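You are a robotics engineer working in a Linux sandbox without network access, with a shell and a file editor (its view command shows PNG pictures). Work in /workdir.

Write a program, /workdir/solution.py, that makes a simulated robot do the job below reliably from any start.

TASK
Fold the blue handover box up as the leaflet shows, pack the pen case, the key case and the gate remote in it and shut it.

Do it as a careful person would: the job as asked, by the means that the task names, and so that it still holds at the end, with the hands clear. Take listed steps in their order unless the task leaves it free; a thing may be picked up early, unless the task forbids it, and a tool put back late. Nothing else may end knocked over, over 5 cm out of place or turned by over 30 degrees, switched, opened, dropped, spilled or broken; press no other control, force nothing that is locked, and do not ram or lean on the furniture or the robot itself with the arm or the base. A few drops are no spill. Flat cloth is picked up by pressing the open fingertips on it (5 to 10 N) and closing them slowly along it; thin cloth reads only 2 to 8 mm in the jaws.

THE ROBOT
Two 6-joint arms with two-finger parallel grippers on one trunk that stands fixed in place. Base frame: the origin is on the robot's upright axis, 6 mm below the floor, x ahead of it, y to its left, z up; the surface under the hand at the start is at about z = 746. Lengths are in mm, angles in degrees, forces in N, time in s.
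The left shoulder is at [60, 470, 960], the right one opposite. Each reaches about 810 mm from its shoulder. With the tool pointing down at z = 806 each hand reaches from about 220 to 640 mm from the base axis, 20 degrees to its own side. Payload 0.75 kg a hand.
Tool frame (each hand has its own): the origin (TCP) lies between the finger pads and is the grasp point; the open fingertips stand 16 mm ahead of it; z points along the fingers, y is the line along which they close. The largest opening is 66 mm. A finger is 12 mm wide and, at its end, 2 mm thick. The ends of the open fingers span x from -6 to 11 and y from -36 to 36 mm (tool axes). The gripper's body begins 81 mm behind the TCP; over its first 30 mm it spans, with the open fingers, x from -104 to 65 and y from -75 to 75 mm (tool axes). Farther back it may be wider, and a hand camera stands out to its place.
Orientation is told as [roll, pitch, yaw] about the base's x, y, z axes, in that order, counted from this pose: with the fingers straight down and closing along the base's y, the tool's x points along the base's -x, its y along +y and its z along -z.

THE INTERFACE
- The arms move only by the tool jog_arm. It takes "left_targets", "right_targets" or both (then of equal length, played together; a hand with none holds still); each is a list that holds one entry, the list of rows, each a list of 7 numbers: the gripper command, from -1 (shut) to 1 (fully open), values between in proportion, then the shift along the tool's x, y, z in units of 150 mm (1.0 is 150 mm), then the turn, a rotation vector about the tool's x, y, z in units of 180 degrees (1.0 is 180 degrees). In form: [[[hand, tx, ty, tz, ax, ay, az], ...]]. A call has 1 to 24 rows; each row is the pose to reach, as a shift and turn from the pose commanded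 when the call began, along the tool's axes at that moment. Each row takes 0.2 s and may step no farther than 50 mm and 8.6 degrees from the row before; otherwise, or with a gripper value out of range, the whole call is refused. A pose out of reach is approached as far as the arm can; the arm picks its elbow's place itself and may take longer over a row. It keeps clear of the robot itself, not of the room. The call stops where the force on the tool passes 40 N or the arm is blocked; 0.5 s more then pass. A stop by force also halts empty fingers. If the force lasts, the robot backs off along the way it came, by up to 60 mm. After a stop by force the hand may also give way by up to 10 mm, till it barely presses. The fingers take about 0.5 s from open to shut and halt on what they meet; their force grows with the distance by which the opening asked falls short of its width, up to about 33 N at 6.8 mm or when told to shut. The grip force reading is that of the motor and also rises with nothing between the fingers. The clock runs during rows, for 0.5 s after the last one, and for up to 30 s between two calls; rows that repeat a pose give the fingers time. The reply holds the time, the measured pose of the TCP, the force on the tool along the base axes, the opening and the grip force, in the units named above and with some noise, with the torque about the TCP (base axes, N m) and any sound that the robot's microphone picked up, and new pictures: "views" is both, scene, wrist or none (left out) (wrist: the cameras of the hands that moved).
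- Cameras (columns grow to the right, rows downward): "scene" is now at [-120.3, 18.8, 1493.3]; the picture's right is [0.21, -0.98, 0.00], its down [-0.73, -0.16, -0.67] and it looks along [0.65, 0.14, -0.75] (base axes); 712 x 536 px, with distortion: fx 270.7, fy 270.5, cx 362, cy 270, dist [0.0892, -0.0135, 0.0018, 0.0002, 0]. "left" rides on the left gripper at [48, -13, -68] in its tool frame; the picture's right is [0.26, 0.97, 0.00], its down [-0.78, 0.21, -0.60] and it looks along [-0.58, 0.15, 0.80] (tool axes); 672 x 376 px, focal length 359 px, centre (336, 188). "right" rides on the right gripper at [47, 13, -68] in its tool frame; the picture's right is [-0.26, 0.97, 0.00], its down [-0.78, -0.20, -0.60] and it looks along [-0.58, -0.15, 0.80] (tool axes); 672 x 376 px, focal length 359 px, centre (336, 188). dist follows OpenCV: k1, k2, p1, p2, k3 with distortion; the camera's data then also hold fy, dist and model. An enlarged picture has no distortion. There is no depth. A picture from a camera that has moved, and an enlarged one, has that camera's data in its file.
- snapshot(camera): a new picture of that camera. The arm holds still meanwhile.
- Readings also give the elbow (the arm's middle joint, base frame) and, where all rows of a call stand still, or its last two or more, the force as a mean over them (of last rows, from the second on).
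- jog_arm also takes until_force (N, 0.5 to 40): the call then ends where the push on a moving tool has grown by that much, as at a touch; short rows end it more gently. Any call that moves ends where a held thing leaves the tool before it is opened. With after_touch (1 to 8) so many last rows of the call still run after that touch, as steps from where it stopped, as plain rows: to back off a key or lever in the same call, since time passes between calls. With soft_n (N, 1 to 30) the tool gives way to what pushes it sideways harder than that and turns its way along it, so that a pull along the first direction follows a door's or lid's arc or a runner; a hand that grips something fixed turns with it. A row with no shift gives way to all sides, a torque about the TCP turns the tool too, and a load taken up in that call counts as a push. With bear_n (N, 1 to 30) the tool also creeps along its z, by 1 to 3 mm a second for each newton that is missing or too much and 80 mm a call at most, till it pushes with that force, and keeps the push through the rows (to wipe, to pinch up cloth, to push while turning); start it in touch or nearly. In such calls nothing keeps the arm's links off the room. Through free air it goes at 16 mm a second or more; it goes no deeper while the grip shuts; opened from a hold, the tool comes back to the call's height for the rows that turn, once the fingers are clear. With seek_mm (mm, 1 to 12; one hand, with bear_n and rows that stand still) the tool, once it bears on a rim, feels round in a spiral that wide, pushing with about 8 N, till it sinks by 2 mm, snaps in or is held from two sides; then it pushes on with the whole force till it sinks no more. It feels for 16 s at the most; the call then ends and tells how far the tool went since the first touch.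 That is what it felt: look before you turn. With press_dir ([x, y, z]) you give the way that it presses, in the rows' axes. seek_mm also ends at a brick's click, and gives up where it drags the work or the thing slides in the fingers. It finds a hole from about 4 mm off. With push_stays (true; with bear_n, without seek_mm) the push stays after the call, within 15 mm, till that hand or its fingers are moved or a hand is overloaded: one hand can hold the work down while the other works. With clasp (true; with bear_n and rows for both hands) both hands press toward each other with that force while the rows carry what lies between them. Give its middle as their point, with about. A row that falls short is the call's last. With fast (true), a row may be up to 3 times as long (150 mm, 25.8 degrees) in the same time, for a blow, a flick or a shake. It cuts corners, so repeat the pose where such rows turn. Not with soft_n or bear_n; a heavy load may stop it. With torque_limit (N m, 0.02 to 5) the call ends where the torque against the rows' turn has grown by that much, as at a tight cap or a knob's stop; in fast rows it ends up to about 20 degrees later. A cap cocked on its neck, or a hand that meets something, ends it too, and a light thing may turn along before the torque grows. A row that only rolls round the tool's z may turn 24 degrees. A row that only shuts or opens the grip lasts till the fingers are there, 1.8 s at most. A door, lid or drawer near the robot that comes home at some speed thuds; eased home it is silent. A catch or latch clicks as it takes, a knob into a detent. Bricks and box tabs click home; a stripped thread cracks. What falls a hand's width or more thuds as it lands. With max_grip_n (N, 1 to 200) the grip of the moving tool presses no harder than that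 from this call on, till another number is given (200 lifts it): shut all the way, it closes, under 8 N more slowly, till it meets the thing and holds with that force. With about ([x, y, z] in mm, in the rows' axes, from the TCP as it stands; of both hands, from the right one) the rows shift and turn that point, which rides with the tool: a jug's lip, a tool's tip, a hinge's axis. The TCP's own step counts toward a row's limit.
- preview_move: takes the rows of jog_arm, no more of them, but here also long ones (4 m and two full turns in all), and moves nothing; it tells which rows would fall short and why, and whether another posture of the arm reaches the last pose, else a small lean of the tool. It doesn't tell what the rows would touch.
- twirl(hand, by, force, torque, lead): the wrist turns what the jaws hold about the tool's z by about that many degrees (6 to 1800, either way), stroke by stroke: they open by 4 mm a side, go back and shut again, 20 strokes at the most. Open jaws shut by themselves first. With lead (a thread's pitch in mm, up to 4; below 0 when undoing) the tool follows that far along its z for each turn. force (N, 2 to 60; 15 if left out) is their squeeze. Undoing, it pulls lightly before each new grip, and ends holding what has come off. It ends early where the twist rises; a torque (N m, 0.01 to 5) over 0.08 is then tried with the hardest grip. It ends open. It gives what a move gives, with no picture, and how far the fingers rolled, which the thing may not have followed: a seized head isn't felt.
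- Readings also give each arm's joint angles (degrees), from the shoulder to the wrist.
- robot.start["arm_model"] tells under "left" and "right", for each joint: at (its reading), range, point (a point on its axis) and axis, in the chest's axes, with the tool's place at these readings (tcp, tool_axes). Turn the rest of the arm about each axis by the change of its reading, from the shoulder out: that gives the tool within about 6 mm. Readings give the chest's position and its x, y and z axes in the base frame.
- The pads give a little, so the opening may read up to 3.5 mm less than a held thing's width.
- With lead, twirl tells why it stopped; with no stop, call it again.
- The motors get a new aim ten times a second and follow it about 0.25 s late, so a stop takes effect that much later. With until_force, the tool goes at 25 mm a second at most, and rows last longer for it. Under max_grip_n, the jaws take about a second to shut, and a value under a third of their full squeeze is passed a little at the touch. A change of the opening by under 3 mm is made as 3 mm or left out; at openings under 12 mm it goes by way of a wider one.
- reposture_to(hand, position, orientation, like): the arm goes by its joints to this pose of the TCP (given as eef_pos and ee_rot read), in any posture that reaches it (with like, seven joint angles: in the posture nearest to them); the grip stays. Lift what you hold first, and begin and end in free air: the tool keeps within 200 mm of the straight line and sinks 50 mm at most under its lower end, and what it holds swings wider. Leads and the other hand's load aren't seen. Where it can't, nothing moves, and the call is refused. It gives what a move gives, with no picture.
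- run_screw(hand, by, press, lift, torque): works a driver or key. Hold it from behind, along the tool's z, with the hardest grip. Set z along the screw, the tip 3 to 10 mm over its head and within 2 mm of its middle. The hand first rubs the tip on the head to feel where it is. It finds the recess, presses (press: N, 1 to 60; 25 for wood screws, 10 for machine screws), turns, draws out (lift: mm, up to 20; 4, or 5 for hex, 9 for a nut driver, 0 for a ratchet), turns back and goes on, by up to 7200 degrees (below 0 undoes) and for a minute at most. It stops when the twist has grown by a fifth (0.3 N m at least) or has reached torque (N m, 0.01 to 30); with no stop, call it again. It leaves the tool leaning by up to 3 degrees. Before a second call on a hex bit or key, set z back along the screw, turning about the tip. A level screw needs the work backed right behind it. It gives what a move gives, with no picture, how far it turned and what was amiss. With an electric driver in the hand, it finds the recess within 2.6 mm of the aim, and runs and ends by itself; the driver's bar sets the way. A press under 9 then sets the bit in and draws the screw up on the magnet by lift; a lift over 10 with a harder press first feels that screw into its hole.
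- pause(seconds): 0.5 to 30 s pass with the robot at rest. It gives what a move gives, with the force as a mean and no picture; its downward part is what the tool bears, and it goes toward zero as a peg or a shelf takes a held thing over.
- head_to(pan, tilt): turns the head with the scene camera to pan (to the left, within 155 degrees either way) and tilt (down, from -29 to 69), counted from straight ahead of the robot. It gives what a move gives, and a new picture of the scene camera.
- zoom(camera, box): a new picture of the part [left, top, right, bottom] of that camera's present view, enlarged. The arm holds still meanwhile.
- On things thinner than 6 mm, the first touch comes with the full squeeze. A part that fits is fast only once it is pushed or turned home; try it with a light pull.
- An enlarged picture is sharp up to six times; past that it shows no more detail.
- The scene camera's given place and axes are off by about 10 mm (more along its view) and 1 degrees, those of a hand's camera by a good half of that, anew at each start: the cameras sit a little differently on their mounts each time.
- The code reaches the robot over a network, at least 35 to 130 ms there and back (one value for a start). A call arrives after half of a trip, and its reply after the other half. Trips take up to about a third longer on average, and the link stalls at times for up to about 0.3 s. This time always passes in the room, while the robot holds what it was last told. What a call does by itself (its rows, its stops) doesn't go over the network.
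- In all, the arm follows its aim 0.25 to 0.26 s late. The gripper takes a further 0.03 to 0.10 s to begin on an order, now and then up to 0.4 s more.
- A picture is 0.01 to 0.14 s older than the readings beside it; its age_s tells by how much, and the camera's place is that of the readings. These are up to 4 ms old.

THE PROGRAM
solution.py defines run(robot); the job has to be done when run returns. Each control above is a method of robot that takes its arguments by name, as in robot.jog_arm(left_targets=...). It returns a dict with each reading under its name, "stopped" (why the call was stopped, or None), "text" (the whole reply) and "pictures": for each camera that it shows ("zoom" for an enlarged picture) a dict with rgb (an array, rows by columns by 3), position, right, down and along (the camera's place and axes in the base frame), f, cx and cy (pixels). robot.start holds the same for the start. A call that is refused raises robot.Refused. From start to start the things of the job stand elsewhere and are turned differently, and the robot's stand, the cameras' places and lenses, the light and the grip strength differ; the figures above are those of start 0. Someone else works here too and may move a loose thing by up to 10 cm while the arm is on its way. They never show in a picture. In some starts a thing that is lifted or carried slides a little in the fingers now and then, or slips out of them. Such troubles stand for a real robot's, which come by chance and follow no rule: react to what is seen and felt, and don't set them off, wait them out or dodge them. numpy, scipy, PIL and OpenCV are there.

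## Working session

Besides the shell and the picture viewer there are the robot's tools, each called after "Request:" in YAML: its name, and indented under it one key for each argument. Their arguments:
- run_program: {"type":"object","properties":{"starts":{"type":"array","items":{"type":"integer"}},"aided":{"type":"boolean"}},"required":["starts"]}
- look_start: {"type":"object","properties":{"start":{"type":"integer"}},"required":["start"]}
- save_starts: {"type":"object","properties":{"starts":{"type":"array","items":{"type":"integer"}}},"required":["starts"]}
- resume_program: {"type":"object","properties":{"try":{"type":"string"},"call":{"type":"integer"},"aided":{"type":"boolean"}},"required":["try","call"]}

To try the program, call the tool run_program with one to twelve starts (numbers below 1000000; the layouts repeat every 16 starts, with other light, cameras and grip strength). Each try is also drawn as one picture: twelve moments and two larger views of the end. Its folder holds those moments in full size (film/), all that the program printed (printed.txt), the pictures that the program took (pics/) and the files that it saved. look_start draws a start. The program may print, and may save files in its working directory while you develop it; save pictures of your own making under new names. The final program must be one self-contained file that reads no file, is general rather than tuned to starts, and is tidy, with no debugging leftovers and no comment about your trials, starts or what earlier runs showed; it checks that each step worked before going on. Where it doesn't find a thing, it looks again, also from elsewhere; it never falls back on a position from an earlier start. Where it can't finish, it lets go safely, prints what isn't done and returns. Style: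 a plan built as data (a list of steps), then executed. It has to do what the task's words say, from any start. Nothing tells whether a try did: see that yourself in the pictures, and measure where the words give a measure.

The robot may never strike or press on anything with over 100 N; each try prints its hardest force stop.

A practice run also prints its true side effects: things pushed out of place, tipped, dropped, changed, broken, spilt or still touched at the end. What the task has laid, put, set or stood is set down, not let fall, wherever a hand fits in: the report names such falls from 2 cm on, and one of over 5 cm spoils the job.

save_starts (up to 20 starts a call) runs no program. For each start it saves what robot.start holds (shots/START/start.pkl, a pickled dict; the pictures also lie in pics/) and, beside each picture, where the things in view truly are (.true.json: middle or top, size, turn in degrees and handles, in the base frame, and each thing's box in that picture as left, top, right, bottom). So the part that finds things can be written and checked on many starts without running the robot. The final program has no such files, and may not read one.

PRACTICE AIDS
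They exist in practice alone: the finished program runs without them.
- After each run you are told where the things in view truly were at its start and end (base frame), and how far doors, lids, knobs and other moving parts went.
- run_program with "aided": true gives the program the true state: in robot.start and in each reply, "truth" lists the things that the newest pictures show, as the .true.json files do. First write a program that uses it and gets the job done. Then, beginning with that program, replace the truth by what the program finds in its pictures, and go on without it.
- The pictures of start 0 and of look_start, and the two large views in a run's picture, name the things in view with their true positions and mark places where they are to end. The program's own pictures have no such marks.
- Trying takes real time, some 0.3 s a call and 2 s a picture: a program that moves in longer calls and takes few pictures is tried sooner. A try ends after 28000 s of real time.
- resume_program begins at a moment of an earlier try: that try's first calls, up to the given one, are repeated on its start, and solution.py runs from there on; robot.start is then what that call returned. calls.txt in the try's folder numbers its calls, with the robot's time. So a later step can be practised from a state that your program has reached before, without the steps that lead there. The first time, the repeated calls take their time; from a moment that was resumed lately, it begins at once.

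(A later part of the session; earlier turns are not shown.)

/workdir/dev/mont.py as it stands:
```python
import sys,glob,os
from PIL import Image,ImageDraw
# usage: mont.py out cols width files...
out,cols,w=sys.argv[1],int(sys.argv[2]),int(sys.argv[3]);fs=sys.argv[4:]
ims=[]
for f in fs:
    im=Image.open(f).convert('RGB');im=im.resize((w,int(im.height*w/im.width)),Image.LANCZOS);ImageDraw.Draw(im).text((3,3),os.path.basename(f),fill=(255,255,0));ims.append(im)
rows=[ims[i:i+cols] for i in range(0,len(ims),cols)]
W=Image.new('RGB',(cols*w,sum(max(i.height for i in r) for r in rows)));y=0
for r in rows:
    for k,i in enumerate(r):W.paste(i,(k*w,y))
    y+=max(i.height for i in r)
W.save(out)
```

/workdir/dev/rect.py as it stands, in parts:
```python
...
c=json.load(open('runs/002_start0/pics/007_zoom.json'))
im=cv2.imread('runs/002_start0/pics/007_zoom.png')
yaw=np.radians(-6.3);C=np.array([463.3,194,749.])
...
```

View /tmp/m.png

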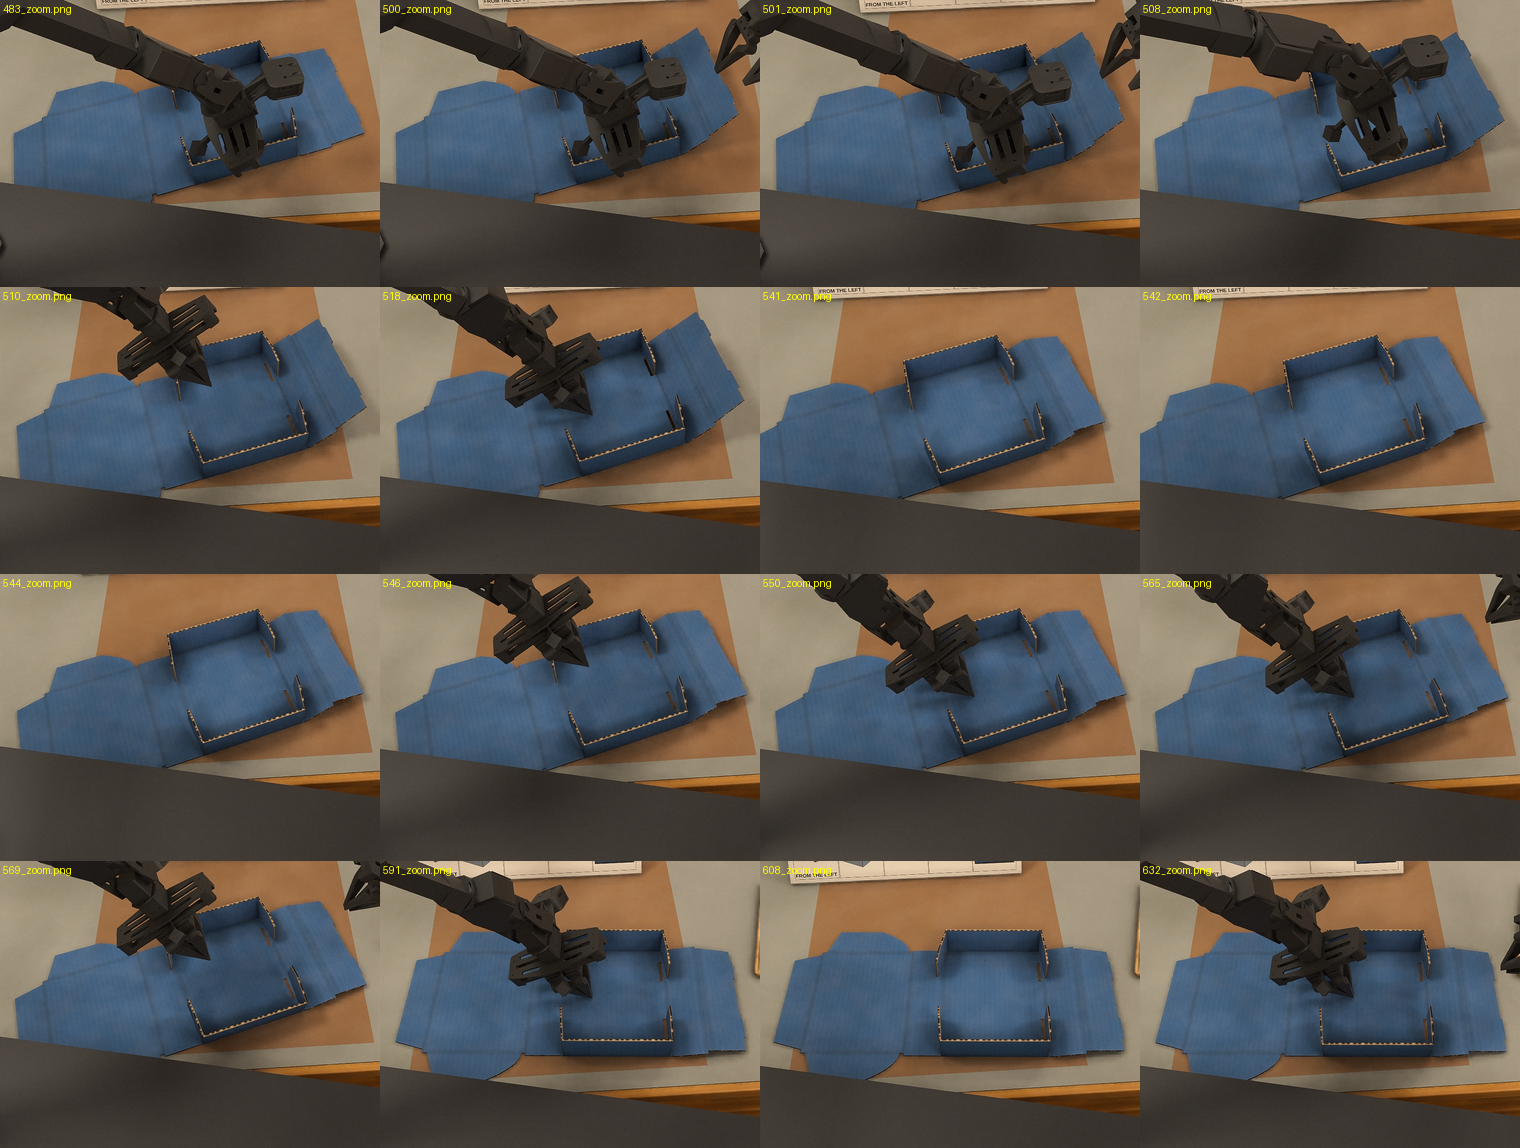

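```bash
cd /workdir && cat src/e_cell.py
```

```text
# ---------------------------------------------------------------- the work place

TABLE_GUESS = 742.0
MAT = block((-210, 210), (-210, 210), (0,))
MAT_GRID = np.insert(np.mgrid[-212:213:4, -208:209:4].T, 2, 0, axis=2)
TABLE_ROUND_MAT = block((-232, 400), (-480, 480), (-50, 50))
TRAY_FLOOR = 5.0
TRAY_RIM = [block(xs, ys, (TRAY_FLOOR, 10)) for s in (-1, 1)
            for xs, ys in (((84 * s, 90 * s), (-105, 105)), ((-90, 90), (99 * s, 105 * s)))]
# What the hands and the box keep clear of. The robot's own plate is given from between its shoulders.
EMPTY_TRAY = block((-90, 90), (-105, 105), (-50, 10))
LOADED_TRAY = np.vstack([EMPTY_TRAY, block((-80, 80), (-80, 80), (25,))])
LEAFLET_STAND = sections((-50, (-25, 300), (-320, 320)), (275, (95, 300), (-320, 320)))
ROBOT_PLATE = block((-80, 122), (-600, 600), (-185, -110))
SHOULDER = block((-75, 75), (-75, 75), (-110, 60))


class Cell:
    """The robot, and what it knows of the things on the table."""

    def __init__(self, robot):
        self.robot = robot
        self.arms = self.left, self.right = Arm(robot, "left"), Arm(robot, "right")
        self.left.partner, self.right.partner = self.right, self.left
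        self.head = robot.start["pictures"]["scene"]
        self.head_pose = camera_pose(self.head)
        self.table = TABLE_GUESS
        self.box = Box(shift((425, 100, TABLE_GUESS)))
        self.table_top = self.tray = self.hold = None
        self.obstacles, self.white, self.sides = {}, {}, [("side", -1), ("side", 1)]
        self.lifts = dict.fromkeys(self.sides, 0)
        self.map_robot()

    def plate(self):
        return ROBOT_PLATE + np.mean([arm.shoulder + arm.base for arm in self.arms], axis=0)

    def map_robot(self):
        self.obstacles["plate"] = planes_of(self.plate())
        self.obstacles.update({arm.side: planes_of(SHOULDER + arm.shoulder + arm.base) for arm in self.arms})

    def head_view(self, picture):
        view = View(picture, self.head_pose)
        view.hide(self.left.solids() + self.right.solids() + [self.plate()])
        return view

    def overview(self):
        return self.head_view(self.robot.snapshot(camera="scene")["pictures"]["scene"])

    def close_up(self, points):
        """Enlarged picture from the head that holds all these points."""
        pixels = View(self.head, self.head_pose).project(points)
        size = self.head["rgb"].shape[1::-1]
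        corners = np.clip([pixels.min(0) - 7, pixels.max(0) + 8], 0, size)
        return self.head_view(self.robot.zoom(camera="scene", box=[int(v) for v in corners.ravel()])["pictures"]["zoom"])

    def hand_view(self, arm):
        return View(self.robot.snapshot(camera=arm.side)["pictures"][arm.side], arm.tool @ arm.mount)

    def table_colour(self, views):
        """Colour of the bare table in these pictures of one camera."""
        around = np.vstack([view.from_above(view.rgb, self.box.T[:3, 3] - (150, 500, 0), (200, 70), 5) for view in views]).reshape(-1, 3)
        return np.median(around[(np.ptp(around, axis=1) < 0.33 * around.max(1)) & (around.max(1) > 80)], axis=0)

    def free_arms(self):
        return [arm for arm in self.arms if not self.hold or arm is not self.hold.arm]

    def gaps(self, points):
        """How far these points, or each set in a stack of them, stay from each of the things round the box."""
        return np.array([outside(planes, points).min(-1) for planes in self.obstacles.values()])

    def room(self, points):
        return self.gaps(points).min(0, initial=99.0)

    def go(self, arm, goal, opening, least=30):
        """Swing an arm to goal, as low as the box and the things round it allow, but this far above the table."""
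        card = self.box.raised_points()[::3]

        def gap(height):
            return min(min(arm.clearance(card, T, OPEN) - 12, self.room(np.vstack(arm.hand_parts(T, OPEN))))
                       for T in arm.route(goal, height, 16))

        arm.swing(goal, opening, max(self.table + np.arange(least, 300, 25), key=lambda height: min(8, gap(height)) - height / 50))

    def park(self, *arms):
        """Take arms up and to their own sides, out of the head's view."""
        for arm in arms:
            rest = pose(TOOL_DOWN, arm.shoulder + vec(250, np.sign(arm.shoulder[1]) * 60, 110))
            if norm((rest - arm.target)[:3, 3]) > 60:
                self.go(arm, rest, OPEN, 70)

    def sight_blank(self):
        """Pose of the flat blank as the head sees it."""
        found = find_box(self.overview(), [self.box], 600)
        if found is None:
            raise Trouble("the flat blank is not in view")
        view = self.close_up(apply(found.T, EDGE_POINT))
        view.T = inverse(found.T) @ self.head_pose
        if fit_camera(view) is None:
            raise Trouble("the blank's outline does not fit")
        return self.head_pose @ inverse(view.T)

    def box_view(self, loose):
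        spread = self.box.folded({name: angles[0] for name, angles in loose.items()})
        return self.close_up(apply(self.box.T, np.vstack(self.box.solids() + spread.solids())))

    def glance(self, loose, least=0):
        """Fit the model of the box to a new picture. Returns whether that worked, with so much seen of each loose panel."""
        view = self.box_view(loose)
        box = track(view, self.box, loose)
        seen = Edges(view, box).agree(110) and all(Edges(view, box, carried_by(name)).agree(least, 0.3) for name in loose)
        looked(self, view, box, loose, seen)  #DEV
        if seen:
            self.box = box
        return seen

    def look(self, loose=None):
        """Bring the model of the box up to date: as things are, then with the hands away, then searching all round."""
        loose = loose or {}
        if self.glance(loose, 12):
            return
        self.park(*self.free_arms())
        if self.glance(loose):
            return
        guesses = [self.box.folded({name: np.quantile(angles, share) for name, angles in loose.items()})
                   for share in (0.1, 0.3, 0.5) if loose]
        self.box = find_box(self.overview(), [self.box] + guesses, 350) or self.box
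        if not self.glance(loose):
            raise Trouble("the box does not look as it should")

    def angle(self, name, low, high):
        """Look, and tell the angle of a crease that may be anywhere in this range."""
        self.look({name: (low, high)})
        return self.box.folds[name]

    def check_box(self):
        """Make sure that the box still lies where it did."""
        view = self.box_view({})
        box = track(view, self.box, {})
        edges, moved = Edges(view, box), norm(pose_vector(inverse(self.box.T) @ box.T))
        looked(self, view, box, None, edges.agree(0) and moved < 3)  #DEV
        if len(edges.points) > 110 and (moved > 3 or not edges.agree(0)):
            raise Trouble("the box was moved")


def find_the_blank(cell):
    """Find the flat blank, and take the table's height and the head's tilt from it."""
    T = cell.sight_blank()
    cell.box = Box(level(T))
    cell.head_pose = cell.box.T @ inverse(T) @ cell.head_pose
    cell.table = T[2, 3] - CARD / 2


def find_mat(cell, view, hue, saturation, brightness):
    """Pose of the brown mat under the box, with x away from the robot."""
    brown = (hue > 21) & (hue < 50) & (saturation > 0.2)
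    pale = ~brown & (view.card < 0.3) & (brightness > 0.65)
    score, mat = outline_fit(view, 1.0 * brown - pale, [MAT], cell.box.at(0, 0, -CARD / 2), 220, 5.0, range(-50, 40, 2), 20)
    print('map', round(score, 2), mat[:2, 3], round(heading(mat[:, 0])))  #DEV
    if score < 0.1:
        raise Trouble("the mat was not found")
    pixels = view.project(apply(mat, MAT_GRID))
    brown, hue, saturation = [view.sample(np.float32(image), pixels, 0) for image in (brown, hue, saturation)]
    # The table's rim is brown too, so the mat's near edge is taken from the mat's own shade.
    own = (brown > 0.9) & (np.abs(hue - np.median(hue[brown > 0.9])) < 3.5) & (saturation < np.median(saturation[brown > 0.9]) + 0.09)
    return mat @ shift(X * (208 + MAT_GRID[binary_opening(own, np.ones((3, 3)))][:, 0].min(initial=-165)))


def find_stand(view, mat, saturation):
    """Pose of the foot of the leaflet's stand: the longest straight edge at which the mat's colour ends behind the box."""
    def edge(T):
        pixels = view.project(apply(T, np.insert(np.mgrid[-6:7:12, -200:201:4].T, 2, 0, axis=2)))
        before, behind = view.sample(saturation, pixels, 0).T
        return (np.clip(before - behind, 0, 0.15) * (view.sample(view.card, pixels, 1).max(1) < 0.3)).sum() + 0.01 * (before - behind).sum()

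    return max((mat @ pose(spin(Z * turn)) @ shift(X * foot) for turn in range(-15, 16) for foot in range(100, 230, 2)), key=edge)


def find_tray(view, mat, hue, saturation):
    """Glare bleaches the tray's rim, but it stays a line of stronger yellow than what lies beside it."""
    rim = (cv2.morphologyEx(saturation, cv2.MORPH_TOPHAT, np.ones((9, 9))) > 0.04) & (hue > 18) & (hue < 75)
    score, tray = outline_fit(view, 2.0 * rim - 1, TRAY_RIM, mat[:3, 3], 560, 3.0, range(0, 180, 3), 6)
    print('tray', round(score, 2), tray[:2, 3], round(heading(tray[:, 0])))  #DEV
    if score < 0.3:
        raise Trouble("the tray was not found")
    return tray


def map_the_table(cell):
    """Find the mat, the leaflet's stand behind it and the tray, to keep the hands and the box clear of those two."""
    view = cell.close_up(block((210, 800), (-480, 620), (cell.table,)))
    cell.white["scene"] = cell.table_colour([view])
    hue, saturation, brightness = view.colours(cell.white["scene"])
    mat = find_mat(cell, view, hue, saturation, brightness)
    cell.tray, cell.table_top = find_tray(view, mat, hue, saturation), planes_of(apply(mat, TABLE_ROUND_MAT))
    cell.obstacles["tray"] = planes_of(apply(cell.tray, LOADED_TRAY))
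    cell.obstacles["stand"] = planes_of(apply(find_stand(view, mat, saturation), LEAFLET_STAND))
    cell.dbg = mat, find_stand(view, mat, saturation); print('mat', mat[:2, 3], 'stand', pose_vector(inverse(mat) @ cell.dbg[1])[[0, 5]])  #DEV


def look_round(cell):
    """Find the things of the job; where one does not show, look again with the head turned elsewhere."""
    cell.park(*cell.arms)
    for pan, tilt in ((8, 48), (-15, 48), (30, 48), (8, 36), (8, 60)):
        cell.head = cell.robot.head_to(pan=pan, tilt=tilt)["pictures"]["scene"]
        cell.head_pose = camera_pose(cell.head)
        try:
            find_the_blank(cell)
            map_the_table(cell)
            return
        except Trouble as trouble:
            print(f"Looking again, since {trouble}")
    raise Trouble("the things of the job were not all found")


def survey_poses(cell, arm, centre):
    """Varied tool poses from which the hand camera looks at a point."""
    out = unit((centre - arm.shoulder) * (1, 1, 0))
    across = np.cross(Z, out)
    poses = []
    for lean, cant, yaw, distance in ((0, 0, 0, 380), (20, 20, 60, 330), (50, -15, 130, 340), (20, -20, 90, 300),
                                      (-10, 15, 10, 290), (15, -15, -60, 380), (35, 15, -110, 300)):
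        for extra in range(0, 60, 5):
            R = spin(-across * (lean + extra * 0.4)) @ spin(out * cant) @ spin(Z * (heading(out) + yaw)) @ TOOL_DOWN
            sight = R @ unit(arm.mount[:3, 2] - 0.15 * arm.mount[:3, 1])
            T = pose(R, centre - out * extra * 2 - sight * (distance + 3 * extra) - R @ arm.mount[:3, 3])
            T[2, 3] = max(T[2, 3], cell.table + 130, 990 if T[0, 3] < 280 else 0)
            if arm.margin(T) > 8 and cell.room(np.vstack(arm.hand_parts(T, OPEN))) > 40:
                poses.append(T)
                break
    return poses


def calibrate(cell, side):
    """Find the arm's joint offsets and camera mount from pictures of the flat blank."""
    arm = getattr(cell, side)
    shots = []
    cell.look()
    for T in survey_poses(cell, arm, cell.box.at(0, 40, 0)):
        cell.go(arm, T, OPEN, 90)
        shots.append((arm.joints(), cell.hand_view(arm)))
    cell.park(arm)
    cell.check_box()
    cell.white[side] = cell.table_colour([view for _, view in shots])
    arm.mount = mount = fit_mount([view for _, view in shots], arm.mount)
    for _ in range(2):
        fits = []
        for q, view in shots:
            view.T = inverse(cell.box.T) @ arm.true_pose(q) @ arm.mount
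            weight = fit_camera(view)
            if weight is not None:
                fits.append((q, cell.box.T @ view.T, weight))

        def misfit(x):
            arm.offsets, arm.base, arm.mount = x[:6], x[6:9], about(TIP, x[9:], 1) @ mount
            return np.concatenate([x / np.repeat((2.5, 15, 0.2), (6, 3, 3))] + [
                weight @ pose_vector(inverse(T) @ arm.true_pose(q) @ arm.mount) for q, T, weight in fits])

        misses = misfit(least_squares(misfit, np.zeros(12), loss="soft_l1").x)[12:]
    print('calib', side, len(shots), len(fits), arm.offsets, arm.base, np.abs(misses).reshape(-1, 6).max(1))  #DEV
    if len(fits) < 4 or np.median(np.abs(misses)) > 2:
        raise Trouble(f"the {side} hand's pictures of the blank do not agree")
    cell.map_robot()
```

```bash
cd /workdir/runs/126_start428/pics && python3 /workdir/dev/mont.py /tmp/m.png 2 712 510_zoom.png 518_zoom.png 541_zoom.png 550_zoom.png; cd ../../126_start415; ls pics | grep png | sort -n | awk -F_ '$1>470 && $1<1000' | sed 's/_zoom.png//; s/.png//' | tr '\n' ' '; grep -n -E "repo|snap" calls.txt | awk '$2>900 && $2<2200' | awk '{printf "%s:%s:%s ", $1,$2,substr($4,1,4)}'
```

```text
477 479 484 508 509 512 521 523 528 597 600 614 616 621 650 678 697 698 699 701 712 713 717 723 740 741 744 756 757 760 777 778 786 793 805 806 810 824 825 830 838 842 852 854 855 856 859 867 871 872 873 880_right 896 897 902_left 913 914 915 916 917 924_left 937 938 939 940 941 948_right 963 964 968_left 982 983 984 985 986 987 990_left 447:447:998.7:repo 453:453:1011.0:repo 539:539:1195.4:repo 567:567:1238.7:repo 719:719:1588.4:repo 723:723:1596.4:repo 816:816:1807.4:snap 838:838:1847.7:snap 860:860:1887.2:snap 883:883:1926.8:snap 903:903:1965.0:snap 924:924:2003.5:snap 944:944:2047.0:snap 953:953:2064.6:snap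 973:973:2102.6:snap 992:992:2139.6:snap 1013:1013:2179.1:snap 
```

View /tmp/m.png

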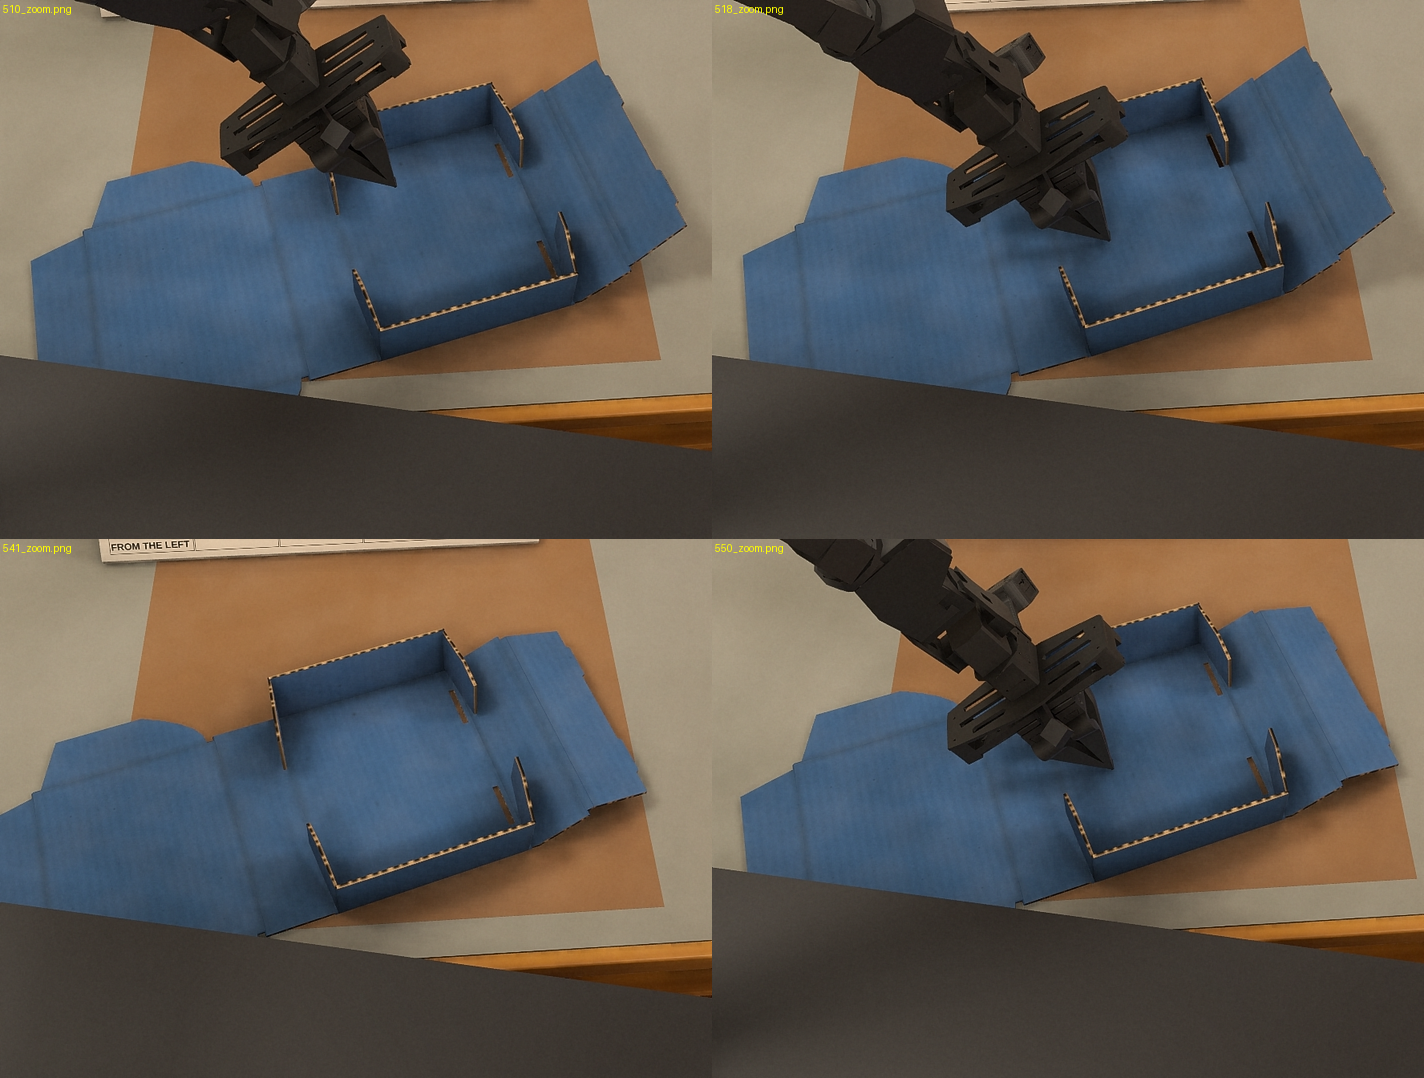

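```bash
cd /workdir/runs/126_start415/pics && python3 /workdir/dev/mont.py /tmp/m.png 4 380 479_zoom.png 484_zoom.png 508_zoom.png 528_zoom.png 871_zoom.png 873_zoom.png 880_right.png 897_zoom.png 902_left.png 914_zoom.png 917_zoom.png 924_left.png 938_zoom.png 964_zoom.png 983_zoom.png 990_left.png
```

```text
(no output)
```

View /tmp/m.png

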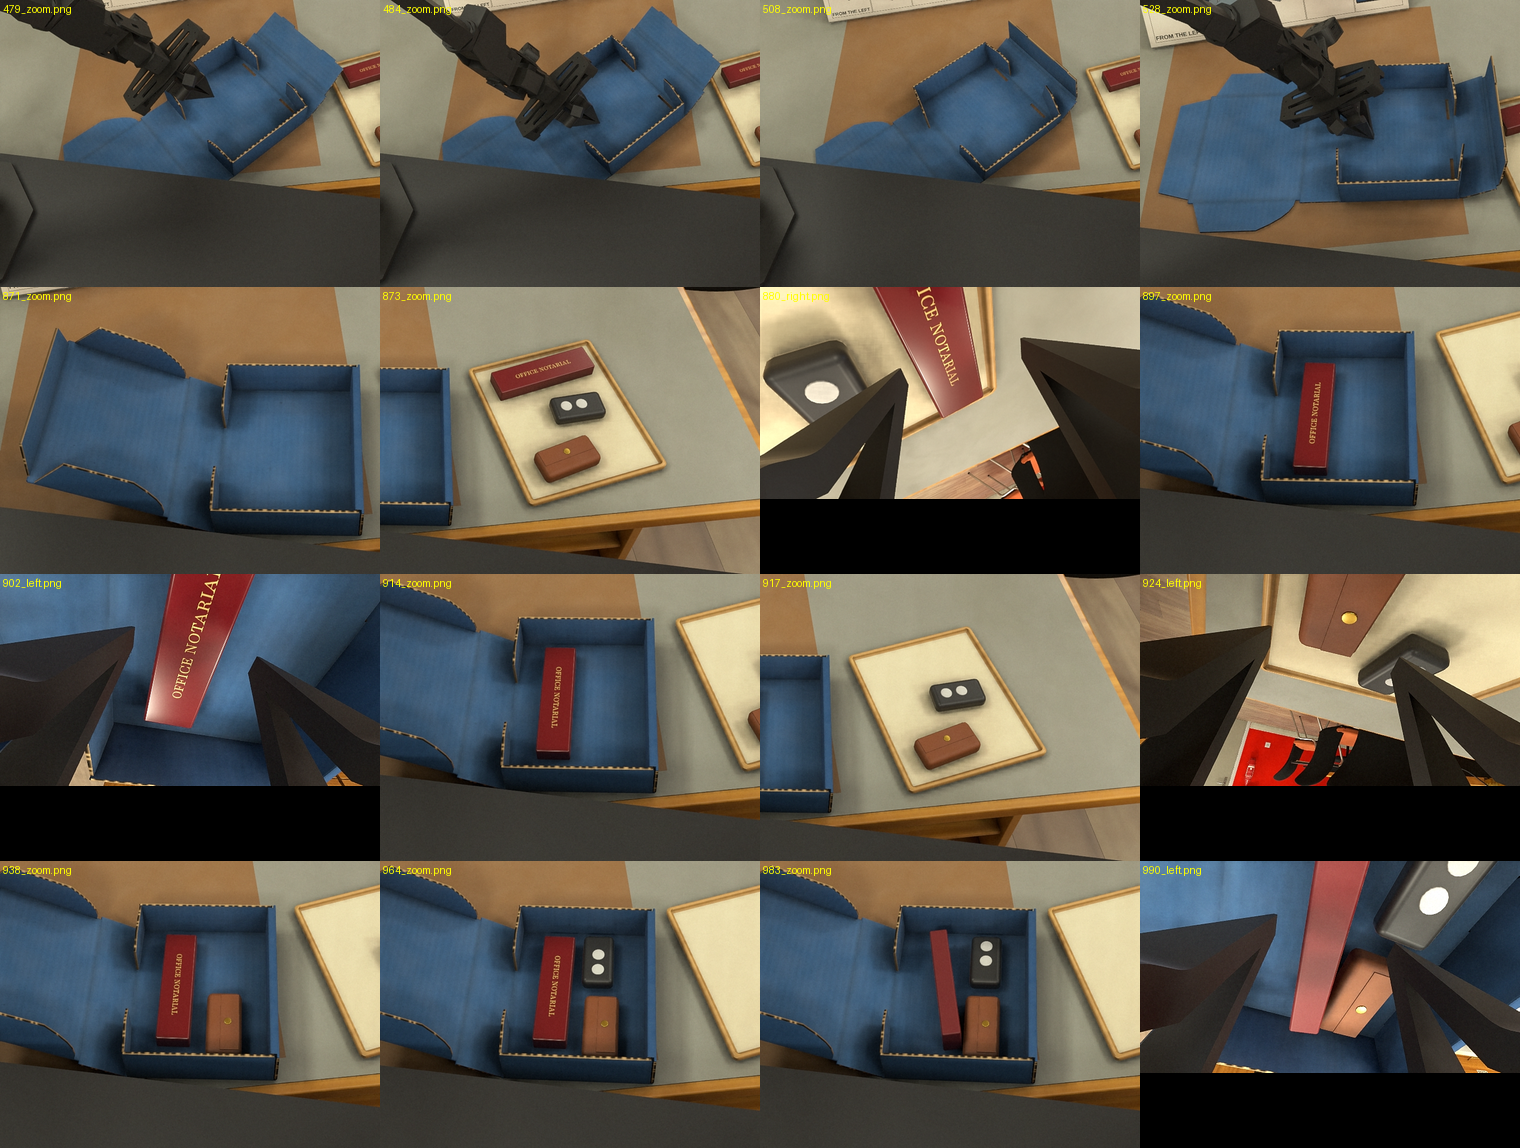

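```bash
cd /workdir && cat src/c_box.py | sed -n 1,152p; cat dev/recell.py; ls dev
```

```text
# ---------------------------------------------------------------- the box
# Box frame: origin in the middle of the floor panel, y toward the lid, z up.

CARD = 3.0
SIDE_X, WALL_Y, EAR_Y, WING_X = 94.0, 79.0, 75.5, 89.7
SIDE_H, WALL_H, WING_H = 50.8, 51.5, 42.8


def mirrored(half):
    return half + [(-x, y) for x, y in reversed(half)]


def blank_panels():
    """name: (parent, a point on the crease, the crease's axis, outline), all on the flat blank."""
    panels = {
        "floor": (None, None, None, mirrored([(94, -79), (94, 79)])),
        "front": ("floor", (0, -79), -X, mirrored([(95.7, -130.5), (95.7, -79)])),
        "top": ("front", (0, -130.5), -X, mirrored([(90.8, -137.2), (91, -130.5)])),
        "inner": ("top", (0, -137.2), -X, mirrored([(33.8, -185.8), (36.2, -188.8), (67.3, -188.8),
                                                    (69.4, -185.8), (88.2, -185.8), (90.8, -137.2)])),
        "back": ("floor", (0, 79), X, mirrored([(94.3, 79), (94.3, 130.5)])),
        "lid": ("back", (0, 130.5), X, mirrored([(90, 130.5), (90, 278.4)])),
        "flap": ("lid", (0, 278.4), X, mirrored([(84.9, 278.4), (73.2, 321.2)])),
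    }
    for s in (-1, 1):
        def outline(*points):
            return [(s * x, y) for x, y in points][::s]

        panels["side", s] = ("floor", (s * SIDE_X, 0), -s * Y, outline((94, -75.7), (144.8, -75.7), (144.8, 75.7), (94, 75.7)))
        panels["front ear", s] = (("side", s), (0, -EAR_Y), -X,
                                  outline((97, -75.5), (97, -135.5), (133, -135.5), (142.9, -115.3), (142.9, -75.5)))
        panels["back ear", s] = (("side", s), (0, EAR_Y), X,
                                 outline((142.9, 75.5), (142.9, 114.2), (133, 134), (97, 134), (97, 75.5)))
        panels["wing", s] = ("lid", (s * WING_X, 0), -s * Y,
                             outline((90, 136.6), (98, 138.4), (106.2, 143.8), (114.5, 152.6), (122.9, 165.1),
                                     (132.5, 183.3), (132.5, 254.9), (90, 271.6)))
    return panels


PANELS = blank_panels()
NAMES = list(PANELS)
OUTLINES = [np.array(p[3], np.float32) for p in PANELS.values()]
SLOTS = [np.array([(s * 33.5, -74.9), (s * 33.5, -70.3), (s * 70, -70.3), (s * 70, -74.9)][::s], np.float32) for s in (-1, 1)]


def panel_map():
    """Which panel lies at each half millimetre of the flat blank (-1 for none)."""
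    chart = np.full((1200, 800), -1, np.int32)
    for index, outline in list(enumerate(OUTLINES)) + [(-1, slot) for slot in SLOTS]:
        cv2.fillPoly(chart, [np.round((outline + 200) * 2).astype(np.int32)], index)
    return chart


PANEL_MAP = panel_map()


def panel_at(points):
    cells = np.clip(np.round((points[..., :2] + 200) * 2), 0, (799, 1199)).astype(int)
    return PANEL_MAP[cells[..., 1], cells[..., 0]]


def edge_samples():
    """Samples along the outlines: panel, whether the card is cut there, place, and outward direction."""
    samples = []
    for index, outline in list(enumerate(OUTLINES)) + [(0, slot) for slot in SLOTS]:
        for a, b in zip(outline, np.roll(outline, -1, axis=0)):
            count = int(norm(b - a) / 3)
            out = unit(vec(b[1] - a[1], a[0] - b[0]))
            for share in (np.arange(count) + 0.5) / max(count, 1):
                point = a + (b - a) * share
                samples.append((index, panel_at(point + out) < 0, *point, 0, *out, 0))
    samples = np.array(samples)
    return samples[:, 0].astype(int), samples[:, 1] > 0, samples[:, 2:5], samples[:, 5:]


EDGE_PANEL, EDGE_CUT, EDGE_POINT, EDGE_OUT = edge_samples()


def face_points(outline):
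    """Points all over a panel, its rim included."""
    rim = [np.linspace(a, b, 2 + int(norm(b - a) / 3)) for a, b in zip(outline, np.roll(outline, -1, axis=0))]
    grid = np.mgrid[-150:150:4, -190:324:4].reshape(2, -1).T.astype(float)
    inside = grid[[cv2.pointPolygonTest(outline, tuple(point), False) > 0 for point in grid]]
    return np.pad(np.vstack(rim + [inside]), ((0, 0), (0, 1)))


FACE_POINTS = [face_points(outline) for outline in OUTLINES]


def carried_by(name):
    """Indices of the panels that move with this panel's crease."""
    return [NAMES.index(name)] + [i for child in NAMES if PANELS[child][0] == name for i in carried_by(child)]


class Box:
    """Pose of the box and the angles of its creases."""

    def __init__(self, T, folds=None):
        self.T = T
        self.folds = dict(folds or dict.fromkeys(NAMES[1:], 0.0))

    def folded(self, changes):
        return Box(self.T, {**self.folds, **changes})

    def at(self, x, y, z):
        return apply(self.T, (x, y, z))

    def frames(self):
        """For each panel, the pose that takes flat blank coordinates to the room."""
        frames = {"floor": self.T}
        for name in NAMES[1:]:
            parent, point, axis, _ = PANELS[name]
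            frames[name] = frames[parent] @ about(vec(*point, 0), axis, self.folds[name])
        return frames

    def crease(self, name, along=0.0):
        """Frame at a crease, in the box's frame: on the parent panel's inner face, x toward that panel, y along the crease."""
        parent, point, axis, _ = PANELS[name]
        flat = pose(np.stack([np.cross(axis, Z), axis, Z], axis=1), vec(*point, CARD / 2) + np.abs(axis) * along)
        return inverse(self.T) @ self.frames()[parent] @ flat

    def solids(self):
        """Corners of each panel in the box's frame."""
        frames = Box(np.eye(4), self.folds).frames().values()
        return [apply(T, np.pad(outline, ((0, 0), (0, 1)))) for T, outline in zip(frames, OUTLINES)]

    def rim(self):
        """Points along the cut edges and round the floor, in the box's frame."""
        frames = np.array(list(Box(np.eye(4), self.folds).frames().values()))[EDGE_PANEL]
        points = apply(frames, EDGE_POINT[:, None])[:, 0]
        return np.vstack([points[EDGE_CUT][::9], points[EDGE_PANEL == 0][::7], self.solids()[0]])

    def points(self, without=()):
        """Points all over the card, but for the panels with these indices."""
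        return np.vstack([apply(T, FACE_POINTS[index]) for index, T in enumerate(self.frames().values()) if index not in without])

    def raised_points(self, without=()):
        """Points all over the card that stands up from the table."""
        points = self.points(without)
        return points[points[:, 2] > self.T[2, 3] + 2.5]

    def cast(self, eye, rays):
        """First panel that each ray from eye meets (-1 for none), and how many ray lengths away."""
        panel, depth = np.full(len(rays), -1), np.full(len(rays), np.inf)
        for index, T in enumerate(self.frames().values()):
            origin, way = apply(inverse(T), eye), rays @ T[:3, :3]
            along = (np.sign(origin[2]) * CARD / 2 - origin[2]) / (way[:, 2] + 1e-9)
            hit = (along > 0) & (along < depth) & (panel_at(origin + way * along[:, None]) == index)
            panel[hit], depth[hit] = index, along[hit]
        return panel, depth
# python3 dev/recell.py RUN_startN : rebuild the calibrated cell of an unaided try from its pictures -> runs/RUN/state_c.pkl
exec(open('/workdir/dev/endfit.py').read())
import os
def recell(run):
    d='/workdir/runs/'+run;n=run.split('start')[1]
    files=[f for f in sorted(glob.glob(d+'/pics/*.png'),key=lambda f:int(os.path.basename(f).split('_')[0])) if '/000_' not in f]
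    class F(Spy):
        def __init__(s):s.start=pickle.load(open(f'/workdir/shots/{n}/start.pkl','rb'));s.n=0;s.folds={};s.things={};s.files=files
        def nxt(s,**k):
            f=files.pop(0);s.last=f;return {'pictures':{f[:-4].split('_')[-1]:pic(f)}}
        head_to=snapshot=zoom=nxt
    r=F();c=Cell(r);rep=dict(r.start);c.left.hear(rep)
    def put(a,T):a.aim=a.angles(T);rep[a.side+'_joint angles']=np.insert(a.signs*a.aim,2,0);rep[a.side+'_eef_pos']=T[:3,3]
    Cell.go=lambda s,a,*k:put(a,camera_pose(pic(files[0]))@inverse(a.mount))
    Cell.park=lambda s,*arms:[put(a,pose(TOOL_DOWN,a.shoulder+vec(250,np.sign(a.shoulder[1])*60,110))) for a in arms]
    look_round(c);calibrate(c,'left');calibrate(c,'right')
    for a in c.arms:print(a.side,a.offsets,a.base)
    print('box',c.box.T[:3,3],heading(c.box.T[:,0]),'tray',c.tray[:3,3],heading(c.tray[:,0]))
    os.chdir(d);save(c,'c');os.chdir('/workdir');return c
if __name__=='__main__':
    for run in sys.argv[1:]:recell(run)
V.npy
__pycache__
dbg.py
dry.py
dry.sh
ed.sh
endfit.py
ends.py
exp.py
exp242.py
exp_anchor.py
exp_back.py
exp_close.py
exp_couple.py
exp_front.py
exp_lift.py
exp_pinch.py
exp_roll.py
exp_tuck.py
exp_wings.py
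final.sh
fingerfit.py
flatfit.py
kinfit.py
lg.sh
lib0.py
maps.py
mats.py
mk.sh
mont.py
off.py
peek.py
pinch.py
recell.py
rect.py
servo.py
show.sh
shut.sh
sim.py
st.py
sub.py
sum.sh
sv.py
t1.py
trk.py
trk1.py
```

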